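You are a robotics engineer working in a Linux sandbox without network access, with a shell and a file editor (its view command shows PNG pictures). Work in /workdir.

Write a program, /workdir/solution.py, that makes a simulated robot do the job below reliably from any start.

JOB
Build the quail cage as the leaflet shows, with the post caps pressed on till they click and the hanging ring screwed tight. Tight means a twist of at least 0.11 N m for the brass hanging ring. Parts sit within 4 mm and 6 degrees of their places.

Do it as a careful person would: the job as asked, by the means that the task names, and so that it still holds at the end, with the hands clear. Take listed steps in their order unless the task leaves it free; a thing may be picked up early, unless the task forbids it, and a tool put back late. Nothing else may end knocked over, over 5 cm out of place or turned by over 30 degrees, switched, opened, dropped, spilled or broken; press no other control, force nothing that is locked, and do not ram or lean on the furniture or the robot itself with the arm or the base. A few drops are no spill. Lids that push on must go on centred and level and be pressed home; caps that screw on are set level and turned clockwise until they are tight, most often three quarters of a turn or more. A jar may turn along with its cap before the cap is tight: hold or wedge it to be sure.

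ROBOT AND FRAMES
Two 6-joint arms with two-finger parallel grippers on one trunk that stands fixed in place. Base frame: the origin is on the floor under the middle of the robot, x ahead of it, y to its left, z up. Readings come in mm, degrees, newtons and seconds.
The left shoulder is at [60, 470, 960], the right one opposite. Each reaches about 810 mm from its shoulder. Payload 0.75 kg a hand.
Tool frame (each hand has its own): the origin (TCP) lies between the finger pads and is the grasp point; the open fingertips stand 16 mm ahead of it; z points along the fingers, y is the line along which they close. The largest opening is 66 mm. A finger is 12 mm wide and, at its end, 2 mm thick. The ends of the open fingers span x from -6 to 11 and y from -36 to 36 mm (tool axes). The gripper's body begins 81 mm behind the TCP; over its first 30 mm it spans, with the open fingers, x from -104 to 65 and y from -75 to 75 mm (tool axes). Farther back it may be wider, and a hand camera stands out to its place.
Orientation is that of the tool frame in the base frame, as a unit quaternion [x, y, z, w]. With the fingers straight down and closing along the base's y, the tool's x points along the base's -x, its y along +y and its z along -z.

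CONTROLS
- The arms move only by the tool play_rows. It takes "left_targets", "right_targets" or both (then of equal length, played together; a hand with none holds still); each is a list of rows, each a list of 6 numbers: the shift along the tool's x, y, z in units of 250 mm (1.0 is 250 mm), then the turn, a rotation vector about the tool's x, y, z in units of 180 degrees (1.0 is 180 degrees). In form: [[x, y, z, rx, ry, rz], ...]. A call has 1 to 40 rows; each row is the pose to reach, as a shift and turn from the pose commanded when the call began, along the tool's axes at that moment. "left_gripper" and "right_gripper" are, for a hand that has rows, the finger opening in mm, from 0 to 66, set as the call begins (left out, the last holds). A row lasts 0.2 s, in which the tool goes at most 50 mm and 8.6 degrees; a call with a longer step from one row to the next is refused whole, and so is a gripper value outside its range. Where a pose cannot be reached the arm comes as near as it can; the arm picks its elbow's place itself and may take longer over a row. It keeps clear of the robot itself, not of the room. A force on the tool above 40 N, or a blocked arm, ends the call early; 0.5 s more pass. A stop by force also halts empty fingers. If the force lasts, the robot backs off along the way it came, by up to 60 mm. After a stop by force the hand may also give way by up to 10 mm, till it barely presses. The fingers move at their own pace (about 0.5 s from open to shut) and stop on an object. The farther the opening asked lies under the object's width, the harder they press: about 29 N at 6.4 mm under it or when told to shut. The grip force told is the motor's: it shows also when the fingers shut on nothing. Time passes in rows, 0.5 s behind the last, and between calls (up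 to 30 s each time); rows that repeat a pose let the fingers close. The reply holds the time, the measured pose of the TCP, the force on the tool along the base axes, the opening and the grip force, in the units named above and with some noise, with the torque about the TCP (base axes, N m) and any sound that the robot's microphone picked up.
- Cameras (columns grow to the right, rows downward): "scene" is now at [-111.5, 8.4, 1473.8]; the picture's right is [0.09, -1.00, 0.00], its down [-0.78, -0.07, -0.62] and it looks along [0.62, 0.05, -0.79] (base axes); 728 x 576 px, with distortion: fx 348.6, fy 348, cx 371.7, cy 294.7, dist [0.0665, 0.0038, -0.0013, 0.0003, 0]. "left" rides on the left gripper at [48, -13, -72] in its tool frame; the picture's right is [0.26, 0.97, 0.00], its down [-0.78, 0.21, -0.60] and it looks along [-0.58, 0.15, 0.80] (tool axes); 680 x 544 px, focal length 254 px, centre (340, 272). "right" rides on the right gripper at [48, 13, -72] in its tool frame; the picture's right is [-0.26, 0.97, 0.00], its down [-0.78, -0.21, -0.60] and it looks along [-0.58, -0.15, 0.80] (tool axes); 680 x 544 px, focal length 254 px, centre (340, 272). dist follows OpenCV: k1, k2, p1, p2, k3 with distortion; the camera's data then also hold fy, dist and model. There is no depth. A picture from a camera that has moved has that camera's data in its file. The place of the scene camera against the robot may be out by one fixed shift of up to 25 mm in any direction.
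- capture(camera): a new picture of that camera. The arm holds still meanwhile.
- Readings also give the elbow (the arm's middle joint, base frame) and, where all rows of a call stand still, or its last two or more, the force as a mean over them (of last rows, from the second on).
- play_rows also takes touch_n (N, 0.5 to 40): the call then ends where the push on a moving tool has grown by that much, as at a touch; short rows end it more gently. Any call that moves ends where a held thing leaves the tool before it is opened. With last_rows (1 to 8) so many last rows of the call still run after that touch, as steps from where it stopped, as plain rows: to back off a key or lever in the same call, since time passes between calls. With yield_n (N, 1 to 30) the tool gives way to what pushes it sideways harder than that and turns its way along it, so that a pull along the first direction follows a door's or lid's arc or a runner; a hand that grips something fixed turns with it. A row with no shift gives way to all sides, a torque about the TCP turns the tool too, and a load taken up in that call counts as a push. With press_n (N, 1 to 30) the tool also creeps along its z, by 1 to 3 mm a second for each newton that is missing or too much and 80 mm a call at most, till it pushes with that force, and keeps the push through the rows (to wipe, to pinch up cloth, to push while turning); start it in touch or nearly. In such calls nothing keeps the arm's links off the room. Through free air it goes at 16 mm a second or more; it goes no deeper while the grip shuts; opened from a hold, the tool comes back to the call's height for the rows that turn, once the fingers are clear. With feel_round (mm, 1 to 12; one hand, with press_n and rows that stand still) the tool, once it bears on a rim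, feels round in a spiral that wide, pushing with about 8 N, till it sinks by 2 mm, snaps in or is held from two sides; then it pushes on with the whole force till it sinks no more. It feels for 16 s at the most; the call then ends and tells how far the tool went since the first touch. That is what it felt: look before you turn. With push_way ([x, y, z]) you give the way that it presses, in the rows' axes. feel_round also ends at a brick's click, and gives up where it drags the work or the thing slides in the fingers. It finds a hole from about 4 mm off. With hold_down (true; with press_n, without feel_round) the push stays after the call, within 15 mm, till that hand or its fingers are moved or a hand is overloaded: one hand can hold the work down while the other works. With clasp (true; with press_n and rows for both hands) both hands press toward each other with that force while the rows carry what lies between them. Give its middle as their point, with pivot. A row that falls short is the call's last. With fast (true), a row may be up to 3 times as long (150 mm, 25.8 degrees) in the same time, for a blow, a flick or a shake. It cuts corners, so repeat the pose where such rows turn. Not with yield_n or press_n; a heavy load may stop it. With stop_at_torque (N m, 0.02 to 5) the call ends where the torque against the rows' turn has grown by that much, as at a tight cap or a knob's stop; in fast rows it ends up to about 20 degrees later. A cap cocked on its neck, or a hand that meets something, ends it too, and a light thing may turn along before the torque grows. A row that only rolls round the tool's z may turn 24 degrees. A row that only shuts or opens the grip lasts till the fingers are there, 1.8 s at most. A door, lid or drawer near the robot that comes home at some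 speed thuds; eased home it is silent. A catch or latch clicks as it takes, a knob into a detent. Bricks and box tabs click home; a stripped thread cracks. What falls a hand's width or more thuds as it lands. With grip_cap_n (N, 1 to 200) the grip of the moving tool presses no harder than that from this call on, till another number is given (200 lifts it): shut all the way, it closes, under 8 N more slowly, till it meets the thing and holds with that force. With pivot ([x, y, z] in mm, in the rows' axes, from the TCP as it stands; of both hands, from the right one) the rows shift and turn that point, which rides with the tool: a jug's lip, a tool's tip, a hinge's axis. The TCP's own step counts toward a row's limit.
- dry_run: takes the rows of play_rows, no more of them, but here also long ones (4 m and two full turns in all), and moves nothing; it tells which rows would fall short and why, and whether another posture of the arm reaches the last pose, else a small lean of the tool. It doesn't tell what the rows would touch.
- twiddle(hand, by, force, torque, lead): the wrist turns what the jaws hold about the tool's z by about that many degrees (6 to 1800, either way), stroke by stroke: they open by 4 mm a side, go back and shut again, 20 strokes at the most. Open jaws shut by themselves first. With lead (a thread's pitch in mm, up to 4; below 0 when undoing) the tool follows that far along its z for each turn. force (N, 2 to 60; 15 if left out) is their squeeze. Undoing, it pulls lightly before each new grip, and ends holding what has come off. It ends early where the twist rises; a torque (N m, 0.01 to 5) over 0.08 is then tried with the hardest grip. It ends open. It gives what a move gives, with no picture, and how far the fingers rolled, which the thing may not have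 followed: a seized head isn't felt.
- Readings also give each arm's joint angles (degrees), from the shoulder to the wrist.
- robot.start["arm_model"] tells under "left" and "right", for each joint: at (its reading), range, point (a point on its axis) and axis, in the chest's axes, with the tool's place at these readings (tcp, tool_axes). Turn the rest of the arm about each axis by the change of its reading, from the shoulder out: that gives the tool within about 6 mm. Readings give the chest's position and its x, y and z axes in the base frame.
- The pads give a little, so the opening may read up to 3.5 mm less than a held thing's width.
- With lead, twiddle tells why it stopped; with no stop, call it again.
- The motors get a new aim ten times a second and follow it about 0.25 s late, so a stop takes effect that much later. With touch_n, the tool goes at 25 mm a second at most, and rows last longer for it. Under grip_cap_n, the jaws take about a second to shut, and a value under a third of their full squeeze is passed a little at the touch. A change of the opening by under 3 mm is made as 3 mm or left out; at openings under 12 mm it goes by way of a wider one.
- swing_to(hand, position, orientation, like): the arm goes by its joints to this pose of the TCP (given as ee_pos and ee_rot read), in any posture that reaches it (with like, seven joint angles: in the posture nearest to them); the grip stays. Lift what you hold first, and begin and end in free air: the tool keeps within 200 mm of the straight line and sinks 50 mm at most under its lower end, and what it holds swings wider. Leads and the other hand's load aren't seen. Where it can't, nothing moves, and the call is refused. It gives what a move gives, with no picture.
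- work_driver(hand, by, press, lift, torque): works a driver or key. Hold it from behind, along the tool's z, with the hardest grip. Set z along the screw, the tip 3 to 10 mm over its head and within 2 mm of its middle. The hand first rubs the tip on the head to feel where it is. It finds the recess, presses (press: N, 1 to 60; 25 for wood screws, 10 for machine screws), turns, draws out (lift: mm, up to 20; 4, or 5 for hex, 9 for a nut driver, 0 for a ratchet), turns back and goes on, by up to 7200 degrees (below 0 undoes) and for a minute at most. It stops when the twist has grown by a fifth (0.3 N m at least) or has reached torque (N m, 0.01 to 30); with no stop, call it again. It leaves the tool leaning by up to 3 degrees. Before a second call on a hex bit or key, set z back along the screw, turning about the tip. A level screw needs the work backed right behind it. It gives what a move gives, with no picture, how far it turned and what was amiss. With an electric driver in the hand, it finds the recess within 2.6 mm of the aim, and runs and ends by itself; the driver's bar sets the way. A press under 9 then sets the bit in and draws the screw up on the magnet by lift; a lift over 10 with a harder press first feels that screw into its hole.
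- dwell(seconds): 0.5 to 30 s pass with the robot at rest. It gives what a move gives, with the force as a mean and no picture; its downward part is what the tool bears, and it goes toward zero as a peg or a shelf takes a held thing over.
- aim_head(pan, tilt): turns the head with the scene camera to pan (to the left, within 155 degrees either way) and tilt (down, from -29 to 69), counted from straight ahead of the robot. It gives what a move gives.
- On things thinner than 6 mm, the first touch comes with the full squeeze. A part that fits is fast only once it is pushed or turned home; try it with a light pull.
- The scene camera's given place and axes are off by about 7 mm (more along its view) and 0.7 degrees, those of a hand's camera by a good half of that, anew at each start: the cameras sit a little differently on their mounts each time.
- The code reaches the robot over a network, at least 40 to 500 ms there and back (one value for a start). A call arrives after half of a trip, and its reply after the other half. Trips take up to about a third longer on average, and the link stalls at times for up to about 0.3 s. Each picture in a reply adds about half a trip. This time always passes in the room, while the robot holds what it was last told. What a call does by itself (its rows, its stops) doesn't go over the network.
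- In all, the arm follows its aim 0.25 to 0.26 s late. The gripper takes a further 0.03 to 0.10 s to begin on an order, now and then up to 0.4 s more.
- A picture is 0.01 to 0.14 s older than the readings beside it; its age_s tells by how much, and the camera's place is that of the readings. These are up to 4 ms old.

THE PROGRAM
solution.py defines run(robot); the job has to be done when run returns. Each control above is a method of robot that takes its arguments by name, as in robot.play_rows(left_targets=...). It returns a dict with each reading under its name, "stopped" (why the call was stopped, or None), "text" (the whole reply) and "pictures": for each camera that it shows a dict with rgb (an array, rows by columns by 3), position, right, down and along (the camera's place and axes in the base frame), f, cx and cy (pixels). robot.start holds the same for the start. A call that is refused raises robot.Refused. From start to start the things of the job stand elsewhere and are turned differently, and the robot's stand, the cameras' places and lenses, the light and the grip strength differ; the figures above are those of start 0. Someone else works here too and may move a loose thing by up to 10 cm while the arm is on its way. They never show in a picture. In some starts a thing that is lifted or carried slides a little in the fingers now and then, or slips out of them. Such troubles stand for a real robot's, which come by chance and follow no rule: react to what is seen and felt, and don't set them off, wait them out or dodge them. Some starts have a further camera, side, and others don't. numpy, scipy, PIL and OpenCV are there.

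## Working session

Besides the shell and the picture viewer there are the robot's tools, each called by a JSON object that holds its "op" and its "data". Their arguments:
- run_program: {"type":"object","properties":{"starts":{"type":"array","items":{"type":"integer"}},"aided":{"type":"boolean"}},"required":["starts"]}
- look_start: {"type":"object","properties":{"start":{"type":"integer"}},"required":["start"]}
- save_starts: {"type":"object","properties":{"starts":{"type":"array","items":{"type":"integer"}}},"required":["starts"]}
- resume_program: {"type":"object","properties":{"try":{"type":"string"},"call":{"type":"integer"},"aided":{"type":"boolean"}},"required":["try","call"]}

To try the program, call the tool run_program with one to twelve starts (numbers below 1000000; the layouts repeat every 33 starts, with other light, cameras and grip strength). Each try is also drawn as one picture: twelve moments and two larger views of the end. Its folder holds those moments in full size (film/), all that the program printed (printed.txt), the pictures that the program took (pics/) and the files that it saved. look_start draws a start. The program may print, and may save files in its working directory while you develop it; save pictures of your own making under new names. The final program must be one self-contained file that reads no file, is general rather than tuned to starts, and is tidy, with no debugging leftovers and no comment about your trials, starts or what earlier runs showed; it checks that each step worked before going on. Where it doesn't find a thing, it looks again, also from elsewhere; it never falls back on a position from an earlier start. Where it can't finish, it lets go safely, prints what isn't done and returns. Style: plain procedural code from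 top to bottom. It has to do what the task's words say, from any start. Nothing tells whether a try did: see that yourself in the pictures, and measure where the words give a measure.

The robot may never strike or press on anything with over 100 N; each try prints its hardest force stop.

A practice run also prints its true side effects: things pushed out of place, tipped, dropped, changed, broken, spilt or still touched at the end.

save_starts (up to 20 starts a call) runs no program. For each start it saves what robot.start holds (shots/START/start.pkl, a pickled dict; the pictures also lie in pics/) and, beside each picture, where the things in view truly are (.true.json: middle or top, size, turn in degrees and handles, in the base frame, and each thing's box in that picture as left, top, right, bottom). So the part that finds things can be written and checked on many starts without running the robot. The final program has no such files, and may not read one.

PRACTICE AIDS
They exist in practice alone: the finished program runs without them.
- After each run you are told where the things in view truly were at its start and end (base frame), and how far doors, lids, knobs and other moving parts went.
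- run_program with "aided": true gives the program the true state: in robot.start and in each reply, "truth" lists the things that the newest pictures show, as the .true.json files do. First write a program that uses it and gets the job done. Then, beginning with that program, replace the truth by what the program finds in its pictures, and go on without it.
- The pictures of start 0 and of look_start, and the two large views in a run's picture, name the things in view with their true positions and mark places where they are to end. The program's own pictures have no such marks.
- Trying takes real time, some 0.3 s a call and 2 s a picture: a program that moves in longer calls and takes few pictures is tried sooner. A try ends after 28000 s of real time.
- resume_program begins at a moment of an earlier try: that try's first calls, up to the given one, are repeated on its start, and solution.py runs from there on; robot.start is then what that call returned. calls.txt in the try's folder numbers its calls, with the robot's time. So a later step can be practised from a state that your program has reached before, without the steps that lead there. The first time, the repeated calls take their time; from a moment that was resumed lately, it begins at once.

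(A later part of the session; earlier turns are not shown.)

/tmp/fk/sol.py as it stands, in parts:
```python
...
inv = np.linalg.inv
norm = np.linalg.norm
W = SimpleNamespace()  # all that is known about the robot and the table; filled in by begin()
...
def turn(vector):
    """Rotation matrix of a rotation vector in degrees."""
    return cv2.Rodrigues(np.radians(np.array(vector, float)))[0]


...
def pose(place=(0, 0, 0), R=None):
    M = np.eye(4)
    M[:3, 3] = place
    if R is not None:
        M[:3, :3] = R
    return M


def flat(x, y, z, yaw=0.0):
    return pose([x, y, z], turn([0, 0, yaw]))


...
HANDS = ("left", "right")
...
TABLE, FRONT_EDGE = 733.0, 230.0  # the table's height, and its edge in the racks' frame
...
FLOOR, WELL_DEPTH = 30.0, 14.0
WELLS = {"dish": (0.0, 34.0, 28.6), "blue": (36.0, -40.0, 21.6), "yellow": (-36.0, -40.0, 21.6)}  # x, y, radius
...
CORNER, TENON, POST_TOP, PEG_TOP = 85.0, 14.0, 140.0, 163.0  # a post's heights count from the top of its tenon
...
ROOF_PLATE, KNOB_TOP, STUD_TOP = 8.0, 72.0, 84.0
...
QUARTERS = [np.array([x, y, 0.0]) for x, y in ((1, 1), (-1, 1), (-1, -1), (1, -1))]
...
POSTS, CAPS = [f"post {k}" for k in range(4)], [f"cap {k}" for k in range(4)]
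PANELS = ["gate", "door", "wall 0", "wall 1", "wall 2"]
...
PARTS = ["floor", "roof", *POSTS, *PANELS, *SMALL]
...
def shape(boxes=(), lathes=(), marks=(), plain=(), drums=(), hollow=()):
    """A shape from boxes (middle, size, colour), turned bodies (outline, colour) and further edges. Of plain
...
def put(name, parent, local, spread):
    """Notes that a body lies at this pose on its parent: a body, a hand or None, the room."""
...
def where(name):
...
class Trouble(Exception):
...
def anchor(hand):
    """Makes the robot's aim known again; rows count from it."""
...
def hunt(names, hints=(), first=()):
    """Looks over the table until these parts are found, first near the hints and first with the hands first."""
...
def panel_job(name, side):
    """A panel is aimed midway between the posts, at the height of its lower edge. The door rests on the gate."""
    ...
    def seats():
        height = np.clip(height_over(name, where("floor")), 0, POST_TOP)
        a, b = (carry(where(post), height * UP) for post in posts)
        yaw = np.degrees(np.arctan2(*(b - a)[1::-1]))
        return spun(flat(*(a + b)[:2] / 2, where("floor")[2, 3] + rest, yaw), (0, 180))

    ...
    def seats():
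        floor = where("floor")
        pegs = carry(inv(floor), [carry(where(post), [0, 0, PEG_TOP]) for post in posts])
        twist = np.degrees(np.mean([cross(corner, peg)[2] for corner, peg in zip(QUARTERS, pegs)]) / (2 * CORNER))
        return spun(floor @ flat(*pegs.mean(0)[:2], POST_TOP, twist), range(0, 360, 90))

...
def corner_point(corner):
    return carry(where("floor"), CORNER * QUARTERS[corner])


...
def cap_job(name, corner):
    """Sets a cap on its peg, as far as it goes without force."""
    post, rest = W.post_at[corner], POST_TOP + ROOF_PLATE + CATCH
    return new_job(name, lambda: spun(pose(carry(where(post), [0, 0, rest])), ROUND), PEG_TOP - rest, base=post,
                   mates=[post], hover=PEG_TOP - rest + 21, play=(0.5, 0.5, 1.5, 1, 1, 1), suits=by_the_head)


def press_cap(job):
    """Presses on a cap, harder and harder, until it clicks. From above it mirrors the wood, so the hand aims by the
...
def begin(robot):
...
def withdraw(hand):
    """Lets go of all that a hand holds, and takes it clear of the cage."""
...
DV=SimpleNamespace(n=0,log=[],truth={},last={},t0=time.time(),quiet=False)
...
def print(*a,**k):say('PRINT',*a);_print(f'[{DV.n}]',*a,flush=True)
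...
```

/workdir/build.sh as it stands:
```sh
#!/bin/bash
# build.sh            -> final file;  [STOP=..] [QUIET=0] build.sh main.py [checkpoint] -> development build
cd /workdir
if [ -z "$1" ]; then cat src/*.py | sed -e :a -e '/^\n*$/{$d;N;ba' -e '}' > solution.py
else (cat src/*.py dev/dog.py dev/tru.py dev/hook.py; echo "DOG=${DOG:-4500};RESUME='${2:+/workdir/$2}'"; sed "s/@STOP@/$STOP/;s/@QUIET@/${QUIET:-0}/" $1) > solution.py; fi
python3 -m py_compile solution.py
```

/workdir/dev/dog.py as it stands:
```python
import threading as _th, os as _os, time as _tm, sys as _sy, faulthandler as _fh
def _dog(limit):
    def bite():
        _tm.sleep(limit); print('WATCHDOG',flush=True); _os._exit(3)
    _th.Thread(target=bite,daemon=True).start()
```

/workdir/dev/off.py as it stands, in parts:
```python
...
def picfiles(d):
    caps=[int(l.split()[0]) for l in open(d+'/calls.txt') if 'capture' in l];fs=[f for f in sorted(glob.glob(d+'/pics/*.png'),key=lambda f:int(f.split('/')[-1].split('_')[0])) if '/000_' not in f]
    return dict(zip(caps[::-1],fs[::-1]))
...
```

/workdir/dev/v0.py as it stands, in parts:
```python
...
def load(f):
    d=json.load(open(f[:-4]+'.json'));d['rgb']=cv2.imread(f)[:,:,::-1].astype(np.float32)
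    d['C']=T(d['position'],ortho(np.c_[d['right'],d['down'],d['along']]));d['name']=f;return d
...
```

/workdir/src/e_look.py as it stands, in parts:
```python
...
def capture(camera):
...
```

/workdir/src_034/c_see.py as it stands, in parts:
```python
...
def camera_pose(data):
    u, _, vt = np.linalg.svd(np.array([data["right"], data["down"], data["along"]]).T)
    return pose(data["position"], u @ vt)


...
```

```bash
cd /workdir; grep -h "SOUND" runs/*/log.txt | sed 's/^\[[^]]*\]//' | cut -c1-90 | sort | uniq -c | sort -rn | head -8; for r in 022_start24 023_start15 023_start10 023_start4; do echo == $r; grep -n -B7 -A4 "SOUND.*pop" runs/$r/log.txt | grep -v est-true | cut -c1-190 | head -16; done
```

```text
    141  SOUND ['heard: snap']
     13  SOUND ['heard: thud']
      4  SOUND ['heard: thud, thud, thud']
      4  SOUND ['heard: thud, thud']
      3  SOUND ['heard: pop']
      1  SOUND ['heard: pop, pop, pop, thud, thud, thud, thud']
      1  SOUND ['heard: pop, pop, pop, pop, thud, thud, thud']
      1  SOUND ['heard: pop, pop, pop, pop, thud']
== 022_start24
839-[683 930s]   pressed 6 [-0.8  0.2 -3.3 -0.   0.1 -0.1] [0.3, -0.2, 7.8] 12.8 clicks 0
840-[684 932s]   pressed 12 [-0.8  0.9 -4.6  0.1  0.2 -0.1] [-2.6, 5.5, 10.6] 13.4 clicks 0
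841-[685 933s]   pressed 18 [-0.9  1.4 -5.4  0.1  0.2  0. ] [7.3, -6.7, 17.5] 13.7 clicks 0
842-[686 935s]   pressed 24 [-1.9  3.8 -7.9  0.8  0.4 -0.3] [-6.8, 7.2, 13.7] 14.0 clicks 0
843-[687 935s] STOPPED play_rows stopped in row 3 (left hand): the held thing left the tool; the commanded pose is now the measured one
844-[687 936s]   pressed 30 [ -3.4   6.7 -25.4   2.4   1.6  -0.1] [5.4, -5.1, 4.6] 12.0 clicks 0
845-[688 936s] MOVED domed cage roof [388.0, 90.0, 945.0] 1.0 [391.0, 84.0, 947.0] 1.0
846:[688 936s] SOUND ['heard: pop']
847-[688 938s]   pressed 0 [  1.3   0.4 -24.3  -0.2  -0.   -0.1] [14.6, -12.1, 7.8] 12.4 clicks 0
848-[689 938s] MOVED domed cage roof [391.0, 84.0, 947.0] 1.0 [388.0, 91.0, 945.0] 1.0
849-[689 938s] SOUND ['heard: snap']
850-[689 940s]   l [467.1  17.9 981.1] err [ 0.4 -1.3 15.4 -1.3 -1.3 -0.1] F [-16.5, 17.3, -6.9] c
== 023_start15
1497-[1109 1907s] MOVED cage floor [337.0, 85.0, 748.0] -178.0 [331.0, 93.0, 748.0] 178.0
1498-[1109 1907s] MOVED yellow seed cup [372.0, 127.0, 765.0] -3.0 [368.0, 132.0, 765.0] -7.0
1499-[1109 1907s] MOVED blue grit cup [300.0, 123.0, 765.0] 144.0 [296.0, 133.0, 765.0] 139.0
1500-[1109 1907s] MOVED white sand dish [338.0, 51.0, 765.0] 9.0 [329.0, 59.0, 765.0] 5.0
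1501-[1109 1907s] MOVED red feeding gate [335.0, 158.0, 786.0] -177.0 [331.0, 181.0, 781.0] 169.0
1502-[1109 1907s] MOVED teal cage door [331.0, 112.0, 838.0] -177.0 [320.0, 134.0, 831.0] 169.0
1503-[1109 1907s] MOVED domed cage roof [334.0, -18.0, 861.0] -177.0 [295.0, 1.0, 851.0] 170.0
1504:[1109 1907s] SOUND ['heard: pop']
1505-[1109 1925s]   r [261.7 -93.7 789.4] err [ 1.3  0.3  2.   0.  -0.3  0.3] F [-3.6, -6.4, 2.2] 
1506-[1110 1925s]     try slid cap 1 [-0.  0.  0.  0. -0. -0.]
1507-[1110 1925s]     try slid cap 1 [-4.7 27.3  0.   0.  -0.  -8.8]
1508-[1110 1925s]     try slid cap 1 [   5.1   -3.2   -0.     0.    -0.  -101.8]
== 023_start10
1432-[1108 1809s] GRIP ANEW ring
1433-[1109 1809s] look l 
1434-[1110 1809s] MOVED yellow seed cup [351.0, 71.0, 765.0] 75.0 [350.0, 69.0, 773.0] 98.0
1435-[1110 1809s] MOVED red feeding gate [377.0, 27.0, 786.0] 166.0 [427.0, 15.0, 766.0] 175.0
1436-[1110 1809s] MOVED teal cage door [379.0, 26.0, 855.0] 166.0 [493.0, 105.0, 769.0] 158.0
1437-[1110 1809s] MOVED domed cage roof [403.0, 107.0, 986.0] -14.0 [559.0, 367.0, 859.0] -8.0
1438-[1110 1809s] STOPPED play_rows stopped in row 19 (left hand): the force on the tool passed its limit at 54 N (the readings are from after the stop); the commanded pose is now the measur
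1439:[1110 1809s] SOUND ['heard: pop, pop, pop, pop, thud, thud, thud']
1440-[1111 1815s]     try slid ring [0. 0. 0. 0. 0. 0.]
1441-[1111 1815s]     try slid ring [-1.8  3.7  2.4 -1.3 -0.6  0. ]
1442-[1111 1815s] look l ring=13 ring:[-1.3  1.8 -0.8 -0.1  0.2 -0. ]
1443-[1112 1815s] MOVED teal cage door [493.0, 105.0, 769.0] 158.0 [491.0, 97.0, 770.0] 160.0
== 023_start4
1177-[925 1673s]   r [ 380.2  -21.3 1057.8] err [-3.6  0.9  1.  -0.1  0.1  0.6] F [-12.0, -8.5, -1.3] 
1178-[927 1673s]     try slid ring [ 0.   0.1 -0.3 -0.1 -0.2 -0.1]
1179-[927 1673s]     try slid ring [ -0.2  -0.3  -2.8 -15.3   3.7   0.5]
1180-[927 1673s] look rl roof=74 ring=82 post 0:[-1.7  0.7  0.4  0.2  0.   0.8] post 1:[-1.8 -1.6  0.4  0.1 -0.1  0.7] ring:[ 0.6 -2.6 -3.4 -0.5 -0.4 -0.6]
1182-[928 1673s] MOVED domed cage roof [337.0, 97.0, 954.0] -180.0 [335.0, 103.0, 957.0] -179.0
1183:[928 1673s] SOUND ['heard: pop']
1184-[928 1676s]   l [ 336.3   94.9 1013.6] err [-1.1 -1.2  0.7 -0.3  0.  -0.1] F [10.9, -17.3, 2.3] 
1185-[930 1676s]     try slid ring [ 0.   0.1 -0.4 -0.1 -0.1 -0. ]
1186-[930 1676s]     try slid ring [  0.5   3.4 -12.  -15.9   4.    0.6]
1187-[930 1676s] look rl roof=100 ring=78 post 2:[-1.6  0.4  0.6  0.   0.   0. ] post 3:[-1.6  0.6  0.   0.   0.1  0. ] ring:[ -1.8   4.4 -20.2 -10.7   1.4  -0. ]
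--
1336-[1027 1879s] MOVED yellow seed cup [300.0, 60.0, 765.0] 125.0 [289.0, 37.0, 765.0] 112.0
1337-[1027 1879s] MOVED blue grit cup [373.0, 58.0, 765.0] -54.0 [361.0, 21.0, 765.0] -65.0
1338-[1027 1879s] MOVED white sand dish [338.0, 132.0, 765.0] 100.0 [342.0, 101.0, 765.0] 88.0
1339-[1027 1879s] MOVED red feeding gate [335.0, 15.0, 786.0] 179.0 [316.0, -16.0, 786.0] 168.0
1340-[1027 1879s] MOVED teal cage door [327.0, 18.0, 855.0] 179.0 [344.0, -8.0, 807.0] 60.0
```

```bash
cd /workdir; python3 - <<'E'
L=[l.split() for l in open('runs/034_start135/calls.txt')]
L=[l for l in L if l and l[0].isdigit()]
s='';t0=None
for a,b in zip(L,L[1:]):
    n=int(b[0]);t=float(b[1])
    if t>1000:
        k=b[3];s+=(f'\n{n} {t:.0f}s: ' if n%25==0 else '')+{'play_rows':'%.1f'%(t-float(a[1])),'capture':'C','swing_to':'A'}[k]+' '
print(s)
E
ls runs/034_start135/pics | tail -5; head -3 runs/034_start135/calls.txt
```

```text
4.9 C 1.7 C 1.1 1.4 0.9 1.0 1.0 1.2 1.9 C 
700 1020s: 5.1 3.0 C C 2.8 5.1 2.2 C C 6.4 3.1 C C 1.9 1.0 1.0 0.9 1.0 1.0 1.0 0.9 1.0 C C 1.6 
725 1056s: 1.3 1.9 A C C 6.2 4.6 0.9 4.8 2.4 C 1.8 C 1.4 1.4 1.2 1.9 C 4.9 4.6 3.0 C C 2.2 C 
750 1100s: C 1.3 1.0 1.0 0.9 1.0 1.0 0.9 2.0 2.0 A C C 5.2 0.8 4.4 C C 1.8 1.7 1.6 1.8 A 4.1 4.8 
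775 1141s: 1.1 C 1.7 C 1.1 1.3 1.2 2.0 C 4.8 2.2 C C 1.8 C C 1.5 1.0 1.0 0.9 1.0 1.2 2.0 A C 
800 1167s: C 4.4 3.6 C C 1.9 1.0 0.9 1.0 1.2 1.5 1.6 1.6 1.6 1.6 1.5 1.8 A 5.2 2.3 3.2 C 1.8 C 1.1 
825 1209s: 1.6 1.0 0.9 1.2 2.0 C 5.2 4.6 0.7 C C 4.1 C C 1.9 C C 5.4 C C 1.5 1.0 1.1 1.0 1.0 
850 1243s: 1.0 1.2 1.9 A C C 5.4 0.8 3.6 C C 1.8 0.9 1.1 1.0 1.7 1.9 1.5 1.6 A 4.3 3.2 C 1.7 C 
875 1280s: 1.1 1.0 1.4 0.9 1.0 1.2 2.0 C 4.9 2.2 C C 2.2 C C 1.5 1.0 0.9 1.0 1.0 0.9 1.0 1.0 1.2 2.0 
900 1310s: A C C 4.8 3.9 C C 1.8 0.9 1.0 1.2 2.1 1.5 1.8 A 5.4 1.0 C 2.5 C 1.9 1.0 1.3 1.2 2.0 
925 1346s: C 4.9 4.6 1.2 C 2.0 1.0 0.9 1.0 2.0 A C 5.0 0.9 4.8 0.8 C 2.6 C 2.6 1.6 1.0 0.9 1.2 2.0 
950 1388s: C 4.8 2.4 C C 1.7 C C 1.5 1.0 1.0 0.9 1.0 1.0 1.0 1.0 1.1 1.2 1.2 1.0 0.9 1.0 1.0 1.2 1.5 
975 1424s: 8.4 2.0 5.4 1.2 0.9 1.0 1.0 1.0 A 0.9 1.0 1.7 1.6 8.4 1.1 5.4 1.2 0.9 1.0 1.0 1.0 1.2 1.5 8.2 1.6 
1000 1481s: 5.4 1.2 1.2 0.9 1.0 1.0 A 1.0 1.0 1.5 1.6 8.2 1.2 5.4 0.9 1.0 1.2 1.5 8.2 1.2 5.4 0.9 1.0 1.0 1.0 
1025 1531s: 1.0 1.1 1.6 8.8 1.2 5.3 A 1.0 1.0 1.0 1.0 0.9 1.2 1.6 1.2 1.2 2.0 A 1.3 3.8 4.6 0.8 
984_left.png
988_left.json
988_left.png
995_left.json
995_left.png
1 1.7 s swing_to
2 4.9 s play_rows
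3 5.7 s swing_to
```

```bash
cd /workdir; cat > /tmp/v1.py <<'E'
import cv2,glob,json,numpy as np
cen={132:(343,94),133:(377,-2),134:(341,47),135:(345,43),136:(342,99),137:(343,89),138:(341,89),139:(395,94),140:(388,115),141:(343,88),142:(390,101),143:(341,108)}
import sys
if len(sys.argv)>2:cen=eval(sys.argv[2])
ims=[];ends=[]
for s,c in cen.items():
    d=f'runs/{sys.argv[1]}_start{s}';fs=sorted([f for f in glob.glob(d+'/pics/*.png') if 'scene' not in f],key=lambda f:int(f.split('/')[-1].split('_')[0]))
    best=(-1,None)
    for f in fs[len(fs)//2:]:
        j=json.load(open(f[:-4]+'.json'));P=np.array(j['position']);R=np.array([j['right'],j['down'],j['along']])
        l=R@(np.array([*c,830])-P)
        if l[2]<100:continue
        u=l[:2]/l[2]*j['f']+[j['cx'],j['cy']];r=int(j['f']*170/l[2])
        if not(60<u[0]<620 and 40<u[1]<300):continue
        im=cv2.imread(f);M=np.array([[220/r,0,220-220/r*u[0]],[0,220/r,220-220/r*u[1]]]);w=cv2.warpAffine(im,M,(440,440),flags=cv2.INTER_CUBIC)
        h,sa,v=cv2.split(cv2.cvtColor(w[60:380,60:380],cv2.COLOR_BGR2HSV).astype(int))
        n=[((h>108)&(h<122)&(sa>110)&(v>110)).sum()/150,((h>20)&(h<32)&(sa>150)&(v>110)).sum()/300,((h>88)&(h<102)&(sa>120)).sum()/900,(((h>173)|(h<3))&(sa>150)).sum()/300]
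        sc=min(min(n),1)+int(f.split('/')[-1].split('_')[0])/400
        if min(n)>.25 and sc>best[0]:best=(sc,w,f)
    w=best[1] if best[1] is not None else np.zeros((440,440,3),np.uint8);w=np.clip(w*1.25,0,255).astype(np.uint8);cv2.putText(w,f'{s} {best[-1] and best[-1].split("/")[-1]}',(4,18),0,.6,(0,255,255),2);ims.append(w)
    e=cv2.imread(sorted(glob.glob(d+'/film/*.png'))[-1]);x=int(e.shape[1]/2-(c[1]-40)*.36);e=cv2.resize(e[150:420,max(x-200,0):max(x-200,0)+400],(480,324),interpolation=cv2.INTER_CUBIC);cv2.putText(e,str(s),(4,18),0,.6,(0,255,255),2);ends.append(np.clip(e*1.25,0,255).astype(np.uint8))
for L,f in((ims,'a'),(ends,'b')):
    while len(L)%4:L.append(L[0]*0)
    cv2.imwrite(f'v/{f}.png',np.vstack([np.hstack(L[i:i+4]) for i in range(0,len(L),4)]))
E
timeout 500 python3 /tmp/v1.py 034
```

```text
(no output)
```

View /workdir/v/a.png

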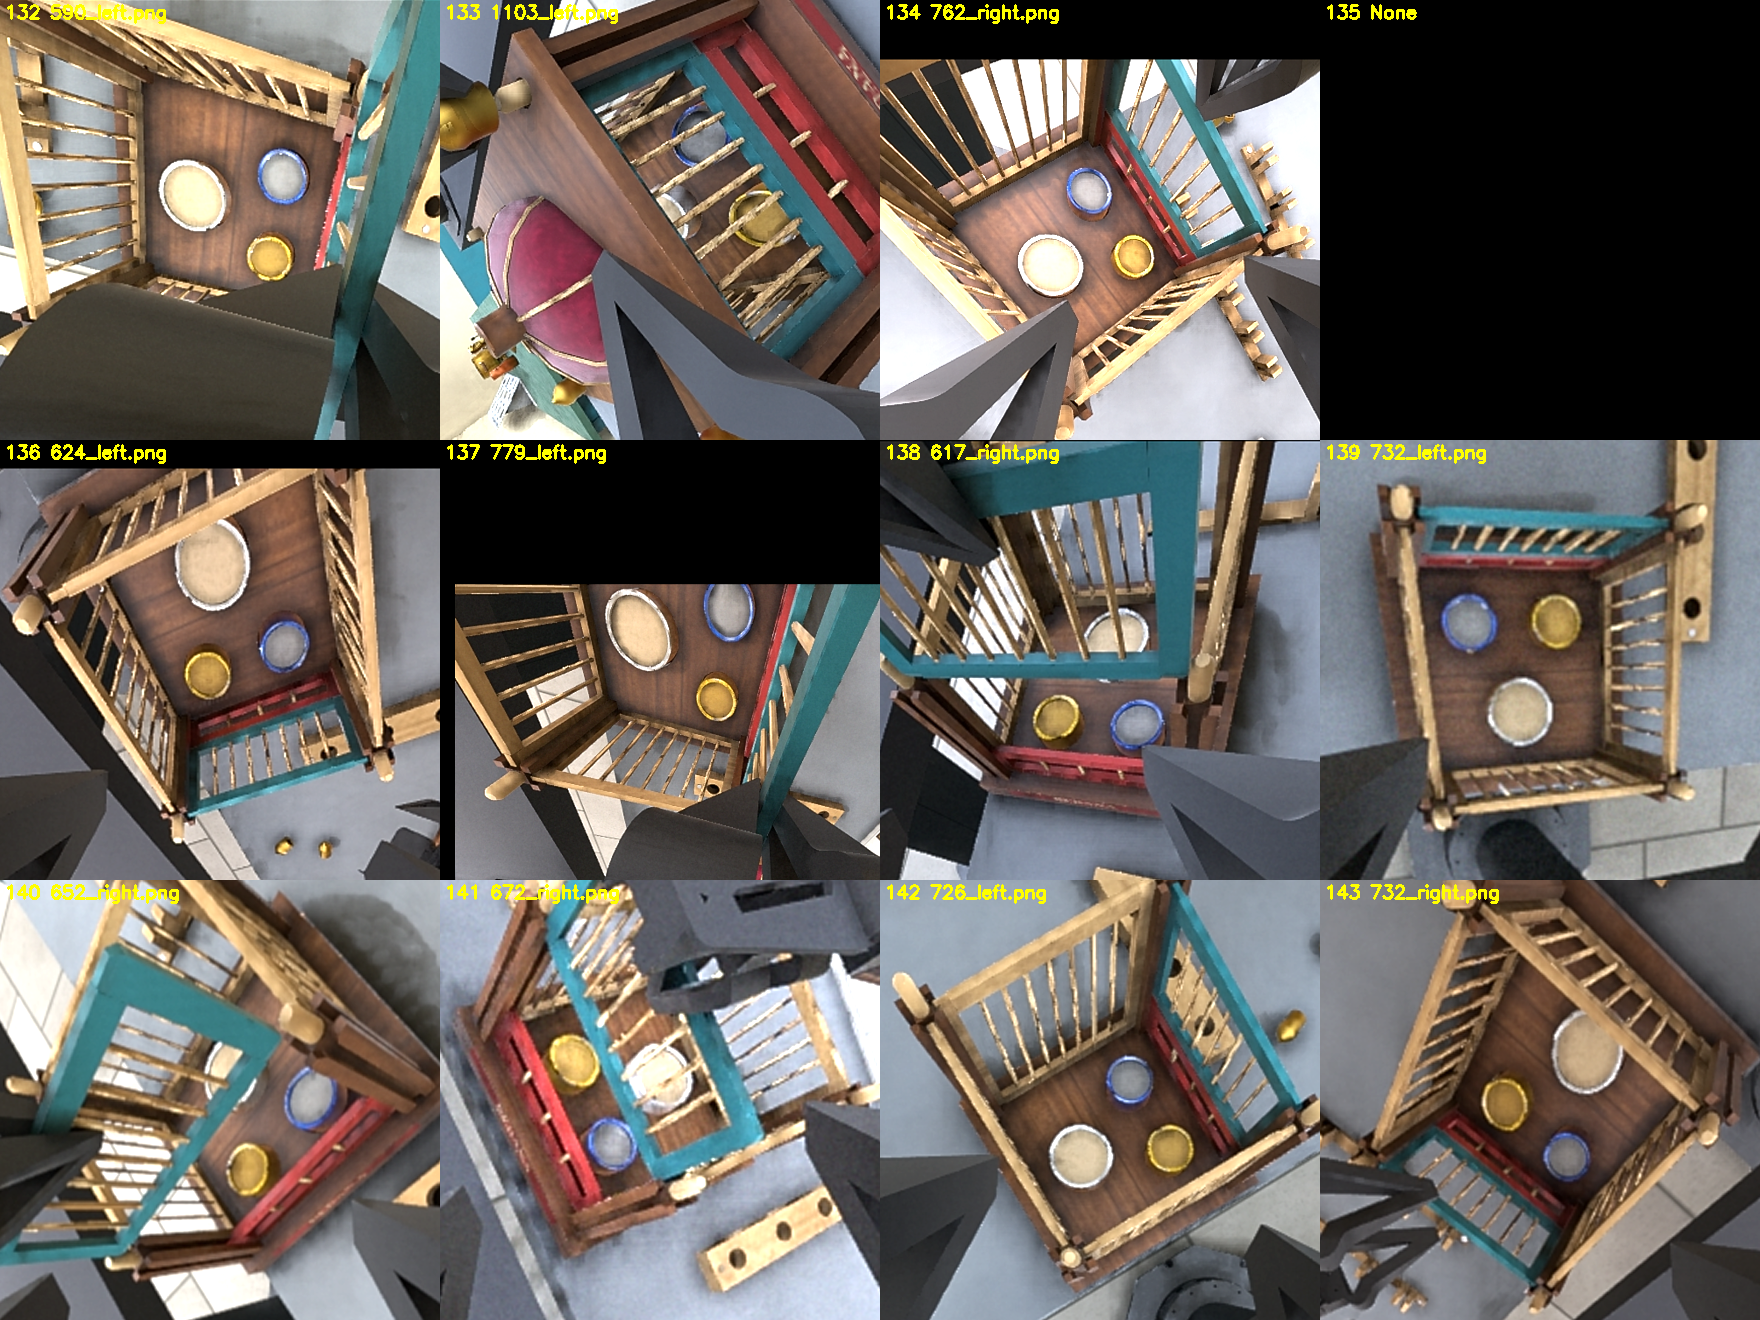

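View /workdir/v/b.png

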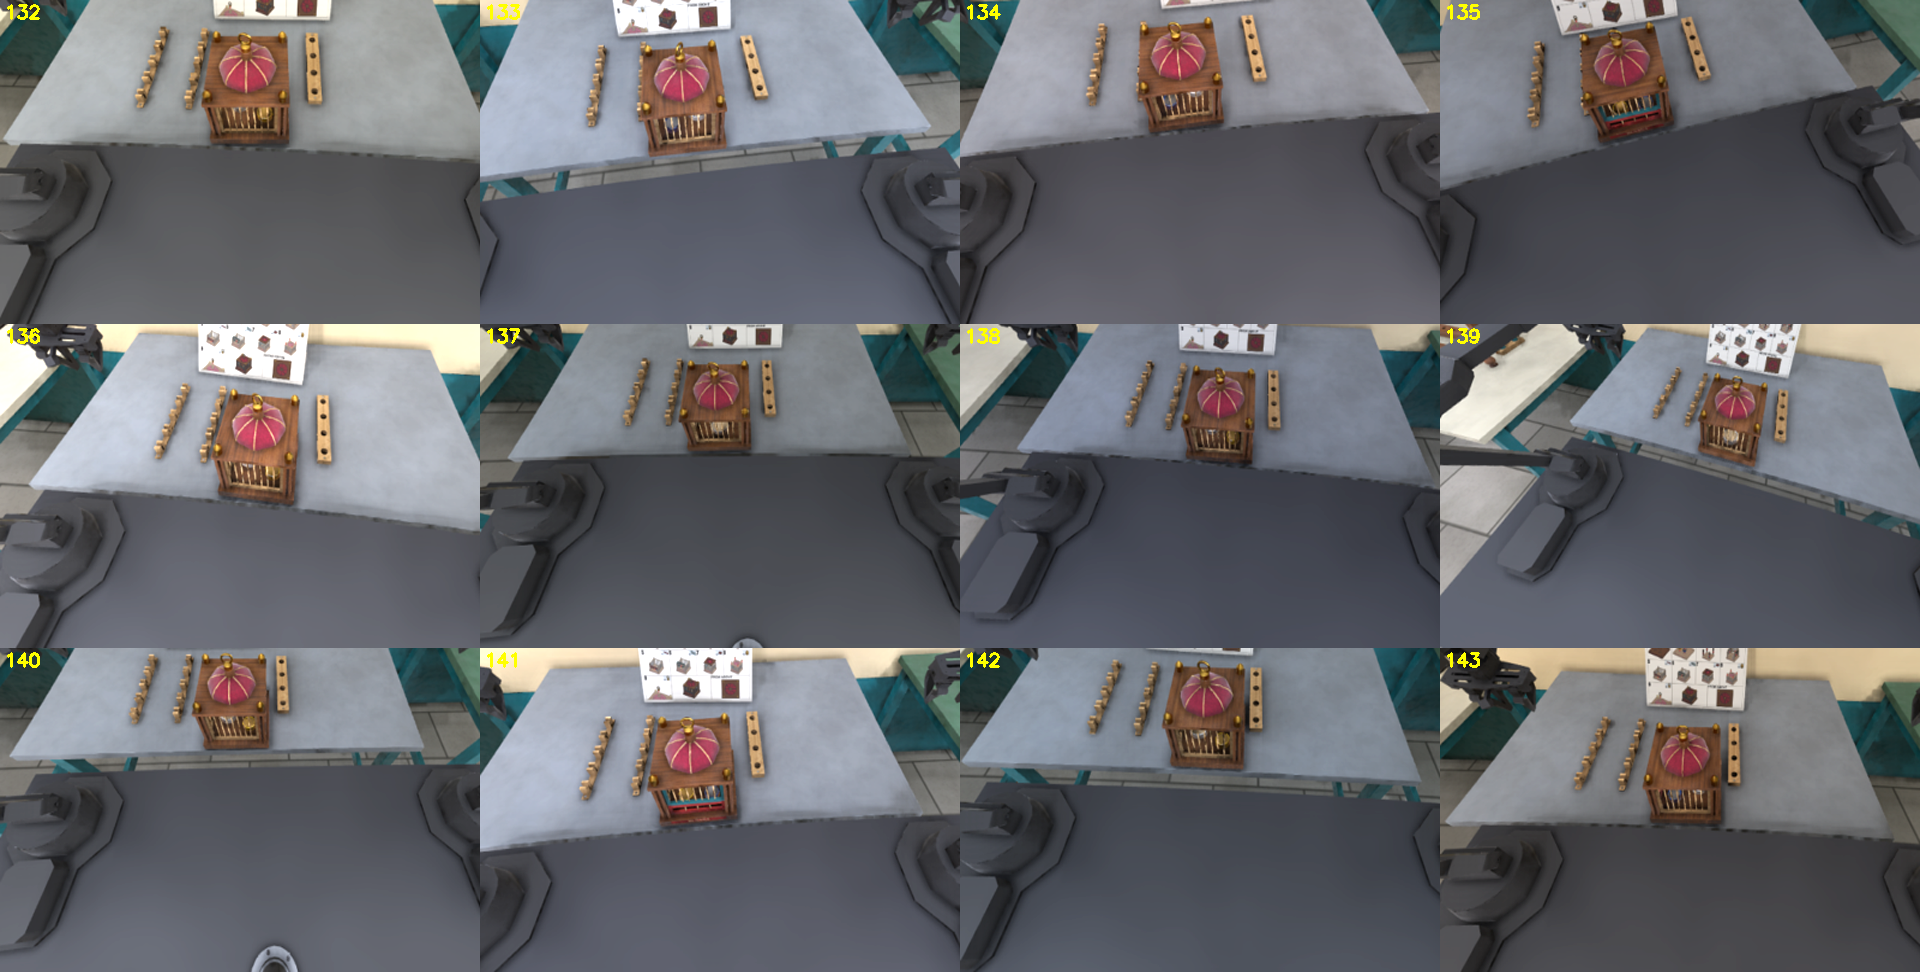

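```bash
cd /workdir; cat > /tmp/v2.py <<'E'
import cv2,glob,json,numpy as np
d='runs/034_start135';fs=sorted([f for f in glob.glob(d+'/pics/*.png') if 'scene' not in f],key=lambda f:int(f.split('/')[-1].split('_')[0]))
rows=[]
for tag,c in (('X',(261,-43,922)),('ok',(259,127,922))):
  ims=[]
  for f in fs:
    n=int(f.split('/')[-1].split('_')[0])
    if n<740:continue
    j=json.load(open(f[:-4]+'.json'));P=np.array(j['position']);R=np.array([j['right'],j['down'],j['along']])
    l=R@(np.array(c)-P)
    if not 40<l[2]<260:continue
    u=l[:2]/l[2]*j['f']+[j['cx'],j['cy']];r=j['f']*45/l[2]
    if not(20<u[0]<660 and 10<u[1]<400):continue
    M=np.array([[110/r,0,110-110/r*u[0]],[0,110/r,110-110/r*u[1]]]);w=cv2.warpAffine(cv2.imread(f),M,(220,220),flags=cv2.INTER_CUBIC)
    w=np.clip(w*1.3,0,255).astype(np.uint8);cv2.putText(w,f'{tag} {f.split("/")[-1][:-4]}',(2,14),0,.45,(0,255,255));ims.append(w)
  rows+=ims[-21:] if tag=='X' else ims[-7:]
while len(rows)%7:rows.append(rows[0]*0)
cv2.imwrite('v/a.png',np.vstack([np.hstack(rows[i:i+7]) for i in range(0,len(rows),7)]))
E
python3 /tmp/v2.py; cat dev/tru.py
```

```text
def load_truth(T,s=1.):
    g=[t for t in T if 'gate' in t['name']][0]['centre']
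    put('racks',None,flat(g[0]-360,g[1]-260,TABLE),[s,s,0.1,0,0,.05])
    put('leaflet','racks',pose([700,-32,0],turn([0,17,0])),np.zeros(6))
    for k in range(4):put(f'post {k}','racks',POST_SLOTS[k],[.3,.3,.1,.7,.7,1])
    for k,n in enumerate(['gate','door','wall 0','wall 1','wall 2']):put(n,'racks',PANEL_SLOTS[k],[.5,1,.1,.1,.7,.3])
    for t in T:
        n=t['name'];x,y,z=t['centre']
        if 'floor' in n:put('floor',None,flat(x,y,TABLE+30,t['yaw']),[s,s,.1,0,0,s])
        elif 'roof' in n:put('roof',None,flat(x,y,TABLE,t['yaw']),[s,s,.1,0,0,s])
        elif 'cup' in n or 'dish' in n:m='dish' if 'dish' in n else n.split()[0];put(m,None,flat(x,y,TABLE),[s,s,0,0,0,0])
```

View /workdir/v/a.png

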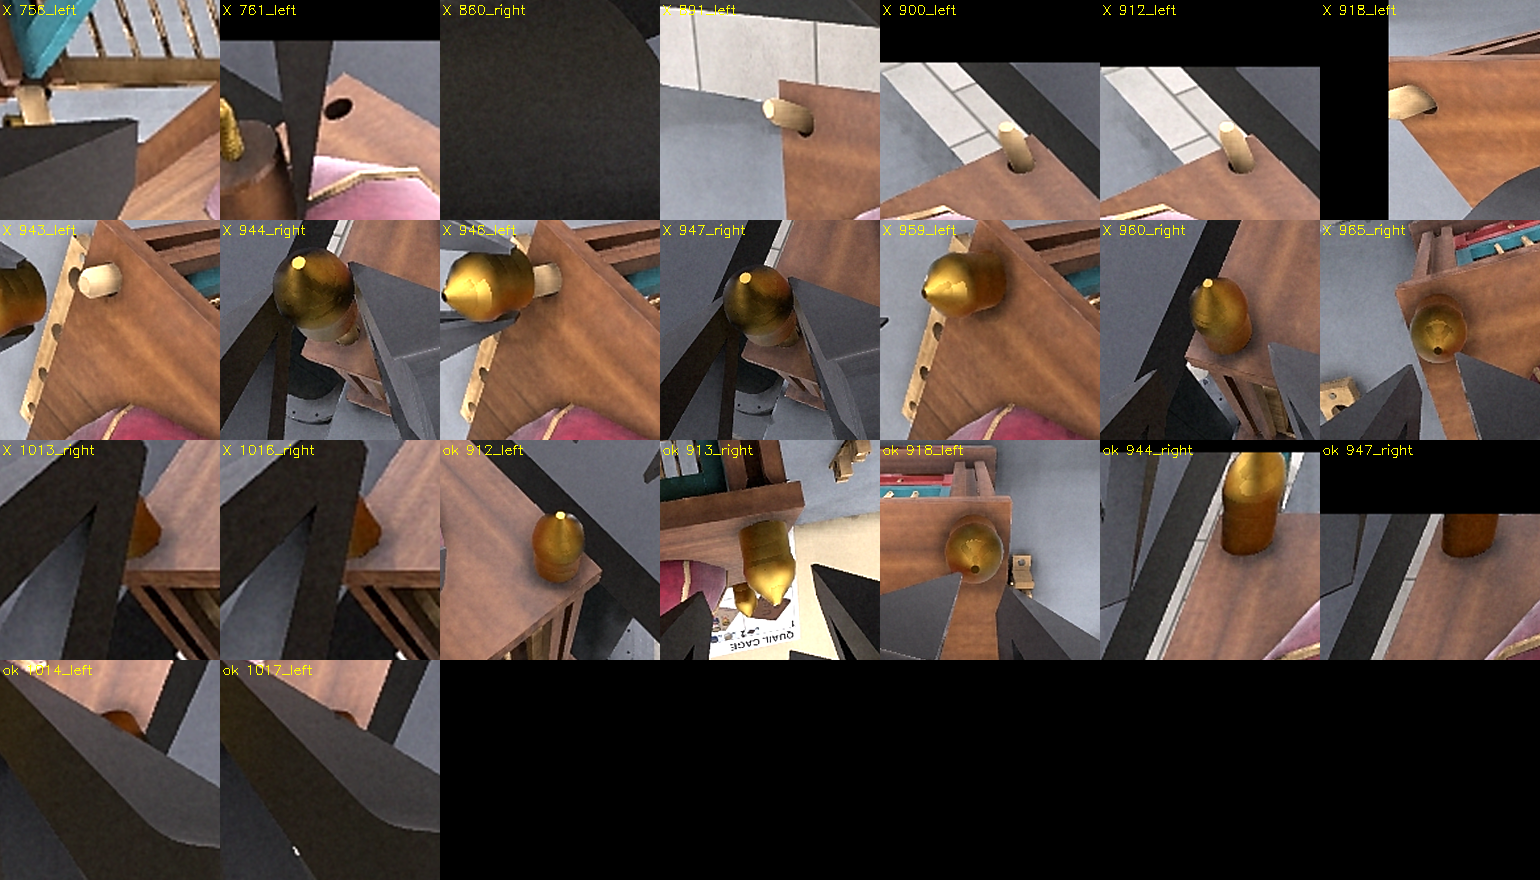

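```bash
cd /workdir; cat > dev/x2.py <<'E'
def caps_true(tag):
    r=W.robot.capture(camera='scene');print(tag,[t['centre'] for t in r['truth'] if 'cap' in t['name'] or 'ring' in t['name']])
def dev_run(robot):
    DV.quiet=1;pics={}
    for c in HANDS:r=robot.capture(camera=c);pics[c]=r['pictures'][c]
    robot.start=dict(r,pictures=pics);begin(robot);W.reply=r
    put('racks',None,flat(0,-10,TABLE),[1,1,.1,0,0,.05]);put('leaflet','racks',pose([700,-32,0],turn([0,17,0])),np.zeros(6))
    put('floor',None,flat(345,43,TABLE+FLOOR,-89.3),[1,1,.1,0,0,.5]);W.site=where('floor')
    for k in range(4):
        put(POSTS[k],'floor',pose(CORNER*QUARTERS[k]),[.3,.3,.3,.3,.3,1]);W.post_at[k]=POSTS[k]
        put(CAPS[k],POSTS[k],pose([0,0,POST_TOP+ROOF_PLATE+2.5]),[.3,.3,1,.3,.3,1])
    for n,s in zip(PANELS,('front','front','left','back','right')):
        put(n,'floor',pose(),np.ones(6));put(n,'floor',inv(where('floor'))@panel_job(n,s).seats()[0],np.ones(6)*.3)
    for n,(x,y,_) in WELLS.items():put(n,'floor',pose([x,y,-WELL_DEPTH]),np.ones(6)*.3)
    put('roof','floor',pose([0,0,POST_TOP]),[.5,.5,.3,.1,.1,.4]);put('ring','roof',flat(0,0,KNOB_TOP,165),[.3,.3,1,.3,.3,20])
    W.placed=list(PARTS);caps_true('before')
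    for h in HANDS:anchor(h)
    hunt([],first=HANDS*3)
    k=min(range(4),key=lambda k:norm(corner_point(k)[:2]-[261,-43]))
    for i in range(2):
        W.clicks=0;press_cap(cap_job(CAPS[k],k));print('clicks',W.clicks);caps_true('after')
    for h in HANDS:withdraw(h)
E
QUIET=1 DOG=1500 ./build.sh dev/x2.py
```

```text
(no output)
```

{"op": "resume_program", "data": {"try": "034_start135", "call": 1046, "aided": true}}

```text
start 135: the program ran to its end; ended at 1573 s after 2 calls; force stops 1, the hardest at 40 N; side effects: none; picture: runs/035_start135/film.png
truly, at the start (base frame, mm): cage floor middle [515.0, 16.0, 748.0], turned -82.0 degrees; yellow seed cup middle [292.0, -135.0, 749.0], turned 46.0 degrees; blue grit cup middle [336.0, 111.0, 749.0], turned -127.0 degrees; white sand dish middle [342.0, -261.0, 749.0], turned -26.0 degrees; grooved corner post middle [395.0, -190.0, 828.0], turned -90.0 degrees; grooved corner post middle [460.0, -190.0, 828.0], turned -90.0 degrees; grooved corner post middle [525.0, -190.0, 828.0], turned -90.0 degrees; grooved corner post middle [590.0, -190.0, 828.0], turned -90.0 degrees; red feeding gate middle [360.0, 250.0, 762.0], turned -90.0 degrees; teal cage door middle [420.0, 250.0, 785.0], turned -90.0 degrees; barred wall panel middle [480.0, 250.0, 808.0], turned -90.0 degrees; barred wall panel middle [540.0, 250.0, 808.0], turned -90.0 degrees; barred wall panel middle [600.0, 250.0, 808.0], turned -90.0 degrees; domed cage roof middle [627.0, -439.0, 775.0], turned 48.0 degrees; brass post cap middle [442.0, -515.0, 744.0], turned 164.0 degrees; brass post cap middle [308.0, -57.0, 744.0], turned -90.0 degrees
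truly, at the end (base frame, mm): cage floor middle [345.0, 43.0, 748.0], turned -89.0 degrees; yellow seed cup middle [306.0, 78.0, 765.0], turned 136.0 degrees; blue grit cup middle [306.0, 5.0, 765.0], turned -145.0 degrees; grooved corner post middle [430.0, 129.0, 839.0], turned -89.0 degrees; grooved corner post middle [259.0, 127.0, 838.0], turned 0.0 degrees; grooved corner post middle [261.0, -43.0, 838.0], turned -89.0 degrees; red feeding gate middle [260.0, 42.0, 786.0], turned -90.0 degrees; teal cage door middle [260.0, 42.0, 855.0], turned 90.0 degrees; barred wall panel middle [430.0, 44.0, 832.0], turned -89.0 degrees; barred wall panel middle [345.0, 128.0, 832.0], turned 1.0 degrees; domed cage roof middle [345.0, 43.0, 945.0], turned 90.0 degrees; brass post cap middle [259.0, 127.0, 929.0], turned -166.0 degrees; brass post cap middle [430.0, 129.0, 929.0], turned 60.0 degrees; brass post cap middle [261.0, -43.0, 930.0], turned -57.0 degrees; brass post cap middle [431.0, -42.0, 929.0], turned -93.0 degrees; brass hanging ring middle [345.0, 43.0, 1000.0], turned 76.0 degrees
[2] END KeyError('left_joint angles')
```

```bash
cd /workdir; sed -i 's/robot.start=dict(r,pictures=pics);begin(robot);W.reply=r/robot.start=dict(robot.start,pictures=pics);begin(robot);W.reply=robot.start/' dev/x2.py; QUIET=1 DOG=1500 ./build.sh dev/x2.py
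```

```text
(no output)
```

{"op": "resume_program", "data": {"try": "034_start135", "call": 1046, "aided": true}}

```text
start 135: the program ran to its end; ended at 1665 s after 64 calls; force stops 2, the hardest at 40 N; side effects: none; picture: runs/036_start135/film.png
truly, at the start (base frame, mm): cage floor middle [515.0, 16.0, 748.0], turned -82.0 degrees; yellow seed cup middle [292.0, -135.0, 749.0], turned 46.0 degrees; blue grit cup middle [336.0, 111.0, 749.0], turned -127.0 degrees; white sand dish middle [342.0, -261.0, 749.0], turned -26.0 degrees; grooved corner post middle [395.0, -190.0, 828.0], turned -90.0 degrees; grooved corner post middle [460.0, -190.0, 828.0], turned -90.0 degrees; grooved corner post middle [525.0, -190.0, 828.0], turned -90.0 degrees; grooved corner post middle [590.0, -190.0, 828.0], turned -90.0 degrees; red feeding gate middle [360.0, 250.0, 762.0], turned -90.0 degrees; teal cage door middle [420.0, 250.0, 785.0], turned -90.0 degrees; barred wall panel middle [480.0, 250.0, 808.0], turned -90.0 degrees; barred wall panel middle [540.0, 250.0, 808.0], turned -90.0 degrees; barred wall panel middle [600.0, 250.0, 808.0], turned -90.0 degrees; domed cage roof middle [627.0, -439.0, 775.0], turned 48.0 degrees; brass post cap middle [442.0, -515.0, 744.0], turned 164.0 degrees; brass post cap middle [308.0, -57.0, 744.0], turned -90.0 degrees
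truly, at the end (base frame, mm): cage floor middle [345.0, 43.0, 748.0], turned -89.0 degrees; yellow seed cup middle [306.0, 78.0, 765.0], turned 136.0 degrees; blue grit cup middle [306.0, 5.0, 765.0], turned -145.0 degrees; grooved corner post middle [259.0, 127.0, 838.0], turned 1.0 degrees; grooved corner post middle [431.0, -42.0, 838.0], turned -89.0 degrees; grooved corner post middle [261.0, -43.0, 839.0], turned -90.0 degrees; red feeding gate middle [260.0, 42.0, 786.0], turned -90.0 degrees; teal cage door middle [260.0, 42.0, 855.0], turned 91.0 degrees; barred wall panel middle [345.0, 128.0, 832.0], turned 1.0 degrees; domed cage roof middle [345.0, 42.0, 945.0], turned 90.0 degrees; brass post cap middle [259.0, 127.0, 929.0], turned -166.0 degrees; brass post cap middle [430.0, 129.0, 929.0], turned 60.0 degrees; brass post cap middle [261.0, -44.0, 930.0], turned -58.0 degrees; brass post cap middle [431.0, -42.0, 929.0], turned -93.0 degrees; brass hanging ring middle [345.0, 42.0, 1000.0], turned 76.0 degrees
[3] before [[259.0, 127.0, 929.0], [430.0, 129.0, 929.0], [261.0, -43.0, 930.0], [431.0, -42.0, 929.0], [345.0, 43.0, 1000.0]]
[38] clicks 0
[39] after [[259.0, 127.0, 929.0], [430.0, 129.0, 929.0], [261.0, -43.0, 930.0], [345.0, 43.0, 1000.0]]
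[59] clicks 0
[60] after [[259.0, 127.0, 929.0], [430.0, 129.0, 929.0], [261.0, -44.0, 930.0], [345.0, 42.0, 1000.0]]
[64] FINISHED
```

```bash
cd /workdir; cp dev/final_034.py solution.py; grep -v "est-true\|try slid" runs/036_start135/log.txt | cut -c1-230 | tail -45
```

```text
[4 1575s]   anchor left [-0.04  0.01  0.04 -0.03  0.02  0.  ]
[5 1576s]   anchor right [ 0.03  0.01  0.03 -0.05 -0.09 -0.  ]
[7 1579s] look l 
[9 1583s] look r floor=63 post0=81
[11 1588s] look l 
[13 1591s] look r 
[15 1594s] look l floor=83
[17 1598s] look r floor=65 roof=88 post2=70 post3=55 gate=73 door=0
[18 1603s] presser cap 3 right 0
[20 1603s] look lr roof=68 floor=78 roof:[-1.1  2.  -0.   0.   0.2  0.2] dish:[-1.5  2.2 -0.1 -0.   0.2  0.3] blue:[-1.3  1.8  0.1 -0.   0.2  0.3] yellow:[-1.7  1.8  0.1 -0.   0.2  0.3] post 0:[-1.   2.5 -0.2  0.   0.1  0.4] post 
[26 1610s]   pressed 6 [-3.4 -0.6 -2.7 -0.   0.4  0.1] [-0.3, -0.9, 4.4] 12.7 clicks 0
[27 1612s]   pressed 12 [-2.6 -0.9 -3.6 -0.1  0.4  0.1] [-1.6, -2.4, 10.5] 13.2 clicks 0
[28 1614s]   pressed 18 [-1.9 -0.1 -4.1  0.2  0.2  0.1] [3.0, 7.0, 20.2] 13.9 clicks 0
[29 1615s]   pressed 24 [-2.1 -0.3 -4.4  0.1  0.3  0.1] [0.5, 1.8, 19.1] 14.2 clicks 0
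[30 1617s]   pressed 30 [-2.2 -0.6 -4.5  0.1  0.3  0.1] [1.8, 4.3, 25.9] 14.2 clicks 0
[31 1618s]   pressed 36 [-2.1 -0.6 -4.6  0.1  0.2  0.1] [0.6, 4.2, 28.5] 14.2 clicks 0
[32 1620s]   pressed 42 [-2.4 -0.8 -4.9  0.   0.3  0.1] [4.8, 10.7, 34.3] 14.4 clicks 0
[33 1620s] STOPPED play_rows stopped in row 5 (right hand): the force on the tool passed its limit at 40 N (the readings are from after the stop); the commanded pose is now the measured one
[33 1621s]   pressed 48 [-2.4 -0.9 -4.   0.2  0.3  0.2] [0.8, 2.2, 4.7] 14.2 clicks 0
[34 1623s]   pressed 0 [-2.  -0.7 -3.   0.3  0.3  0.2] [-3.0, -6.5, -0.2] 12.7 clicks 0
[36 1626s]   anchor right [-0.01  0.22  0.01 -0.   -0.11  0.  ]
[38 1626s] look lr roof=61 floor=65 cap3=53
[38 1626s] PRINT clicks 0
[39 1626s] PRINT after [[259.0, 127.0, 929.0], [430.0, 129.0, 929.0], [261.0, -43.0, 930.0], [345.0, 43.0, 1000.0]]
[40 1628s] presser cap 3 right 0
[42 1628s] look lr roof=73 floor=68
[46 1634s]   pressed 6 [-0.5 -0.6 -2.2 -0.2 -0.  -0.1] [-1.5, -2.2, 5.4] 12.5 clicks 0
[47 1636s]   pressed 12 [-0.3 -0.1 -3.3 -0.1 -0.2  0. ] [3.5, 7.8, 17.8] 13.4 clicks 0
[48 1637s]   pressed 18 [-0.5 -0.5 -3.4 -0.1 -0.1  0.1] [0.6, 3.7, 17.6] 13.4 clicks 0
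[49 1639s]   pressed 24 [-0.7 -0.7 -3.6 -0.2 -0.1  0.1] [6.4, 10.3, 22.3] 13.9 clicks 0
[50 1641s]   pressed 30 [-0.7 -0.6 -4.1 -0.  -0.1  0.1] [5.1, 10.1, 27.3] 14.4 clicks 0
[51 1643s]   pressed 36 [-1.  -1.5 -4.1 -0.1 -0.1  0.1] [-1.9, -1.5, 24.1] 14.4 clicks 0
[52 1644s]   pressed 42 [-1.2 -1.9 -4.  -0.3 -0.   0.1] [-3.2, -6.6, 24.8] 14.4 clicks 0
[53 1646s]   pressed 48 [-0.9 -1.2 -4.3 -0.1 -0.1  0.1] [1.3, 4.1, 33.5] 14.6 clicks 0
[54 1646s] STOPPED play_rows stopped in row 3 (right hand): the force on the tool passed its limit at 40 N (the readings are from after the stop); the commanded pose is now the measured one
[54 1647s]   pressed 54 [-0.6 -0.9 -3.4  0.1 -0.3  0.1] [2.0, 3.8, 5.4] 13.9 clicks 0
[55 1647s] STOPPED play_rows stopped in row 5 (right hand): the held thing left the tool; the commanded pose is now the measured one
[55 1649s]   pressed 0 [-0.9 -1.2 -0.6 -0.1 -0.1  0. ] [-2.3, -5.1, -2.2] 11.3 clicks 0
[57 1651s]   anchor right [ 0.    0.2   0.01 -0.    0.01  0.  ]
[59 1651s] look lr roof=57 floor=62 cap3=51 roof:[-1.9 -0.2  0.1 -0.  -0.   0.6]
[59 1651s] PRINT clicks 0
[60 1651s] PRINT after [[259.0, 127.0, 929.0], [430.0, 129.0, 929.0], [261.0, -44.0, 930.0], [345.0, 42.0, 1000.0]]
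[62 1658s]   fingers 39.2 39.4 0.0
[64 1665s] PRINT FINISHED
[64 1665s] CK end wall 162 cpu 8
```

```bash
cd /workdir; cmp solution.py runs/034_start132/solution.py && echo same; grep -n -i "start [0-9]\|trial\|debug\|todo\|open(\|earlier run\|layout" solution.py
```

```text
same
```

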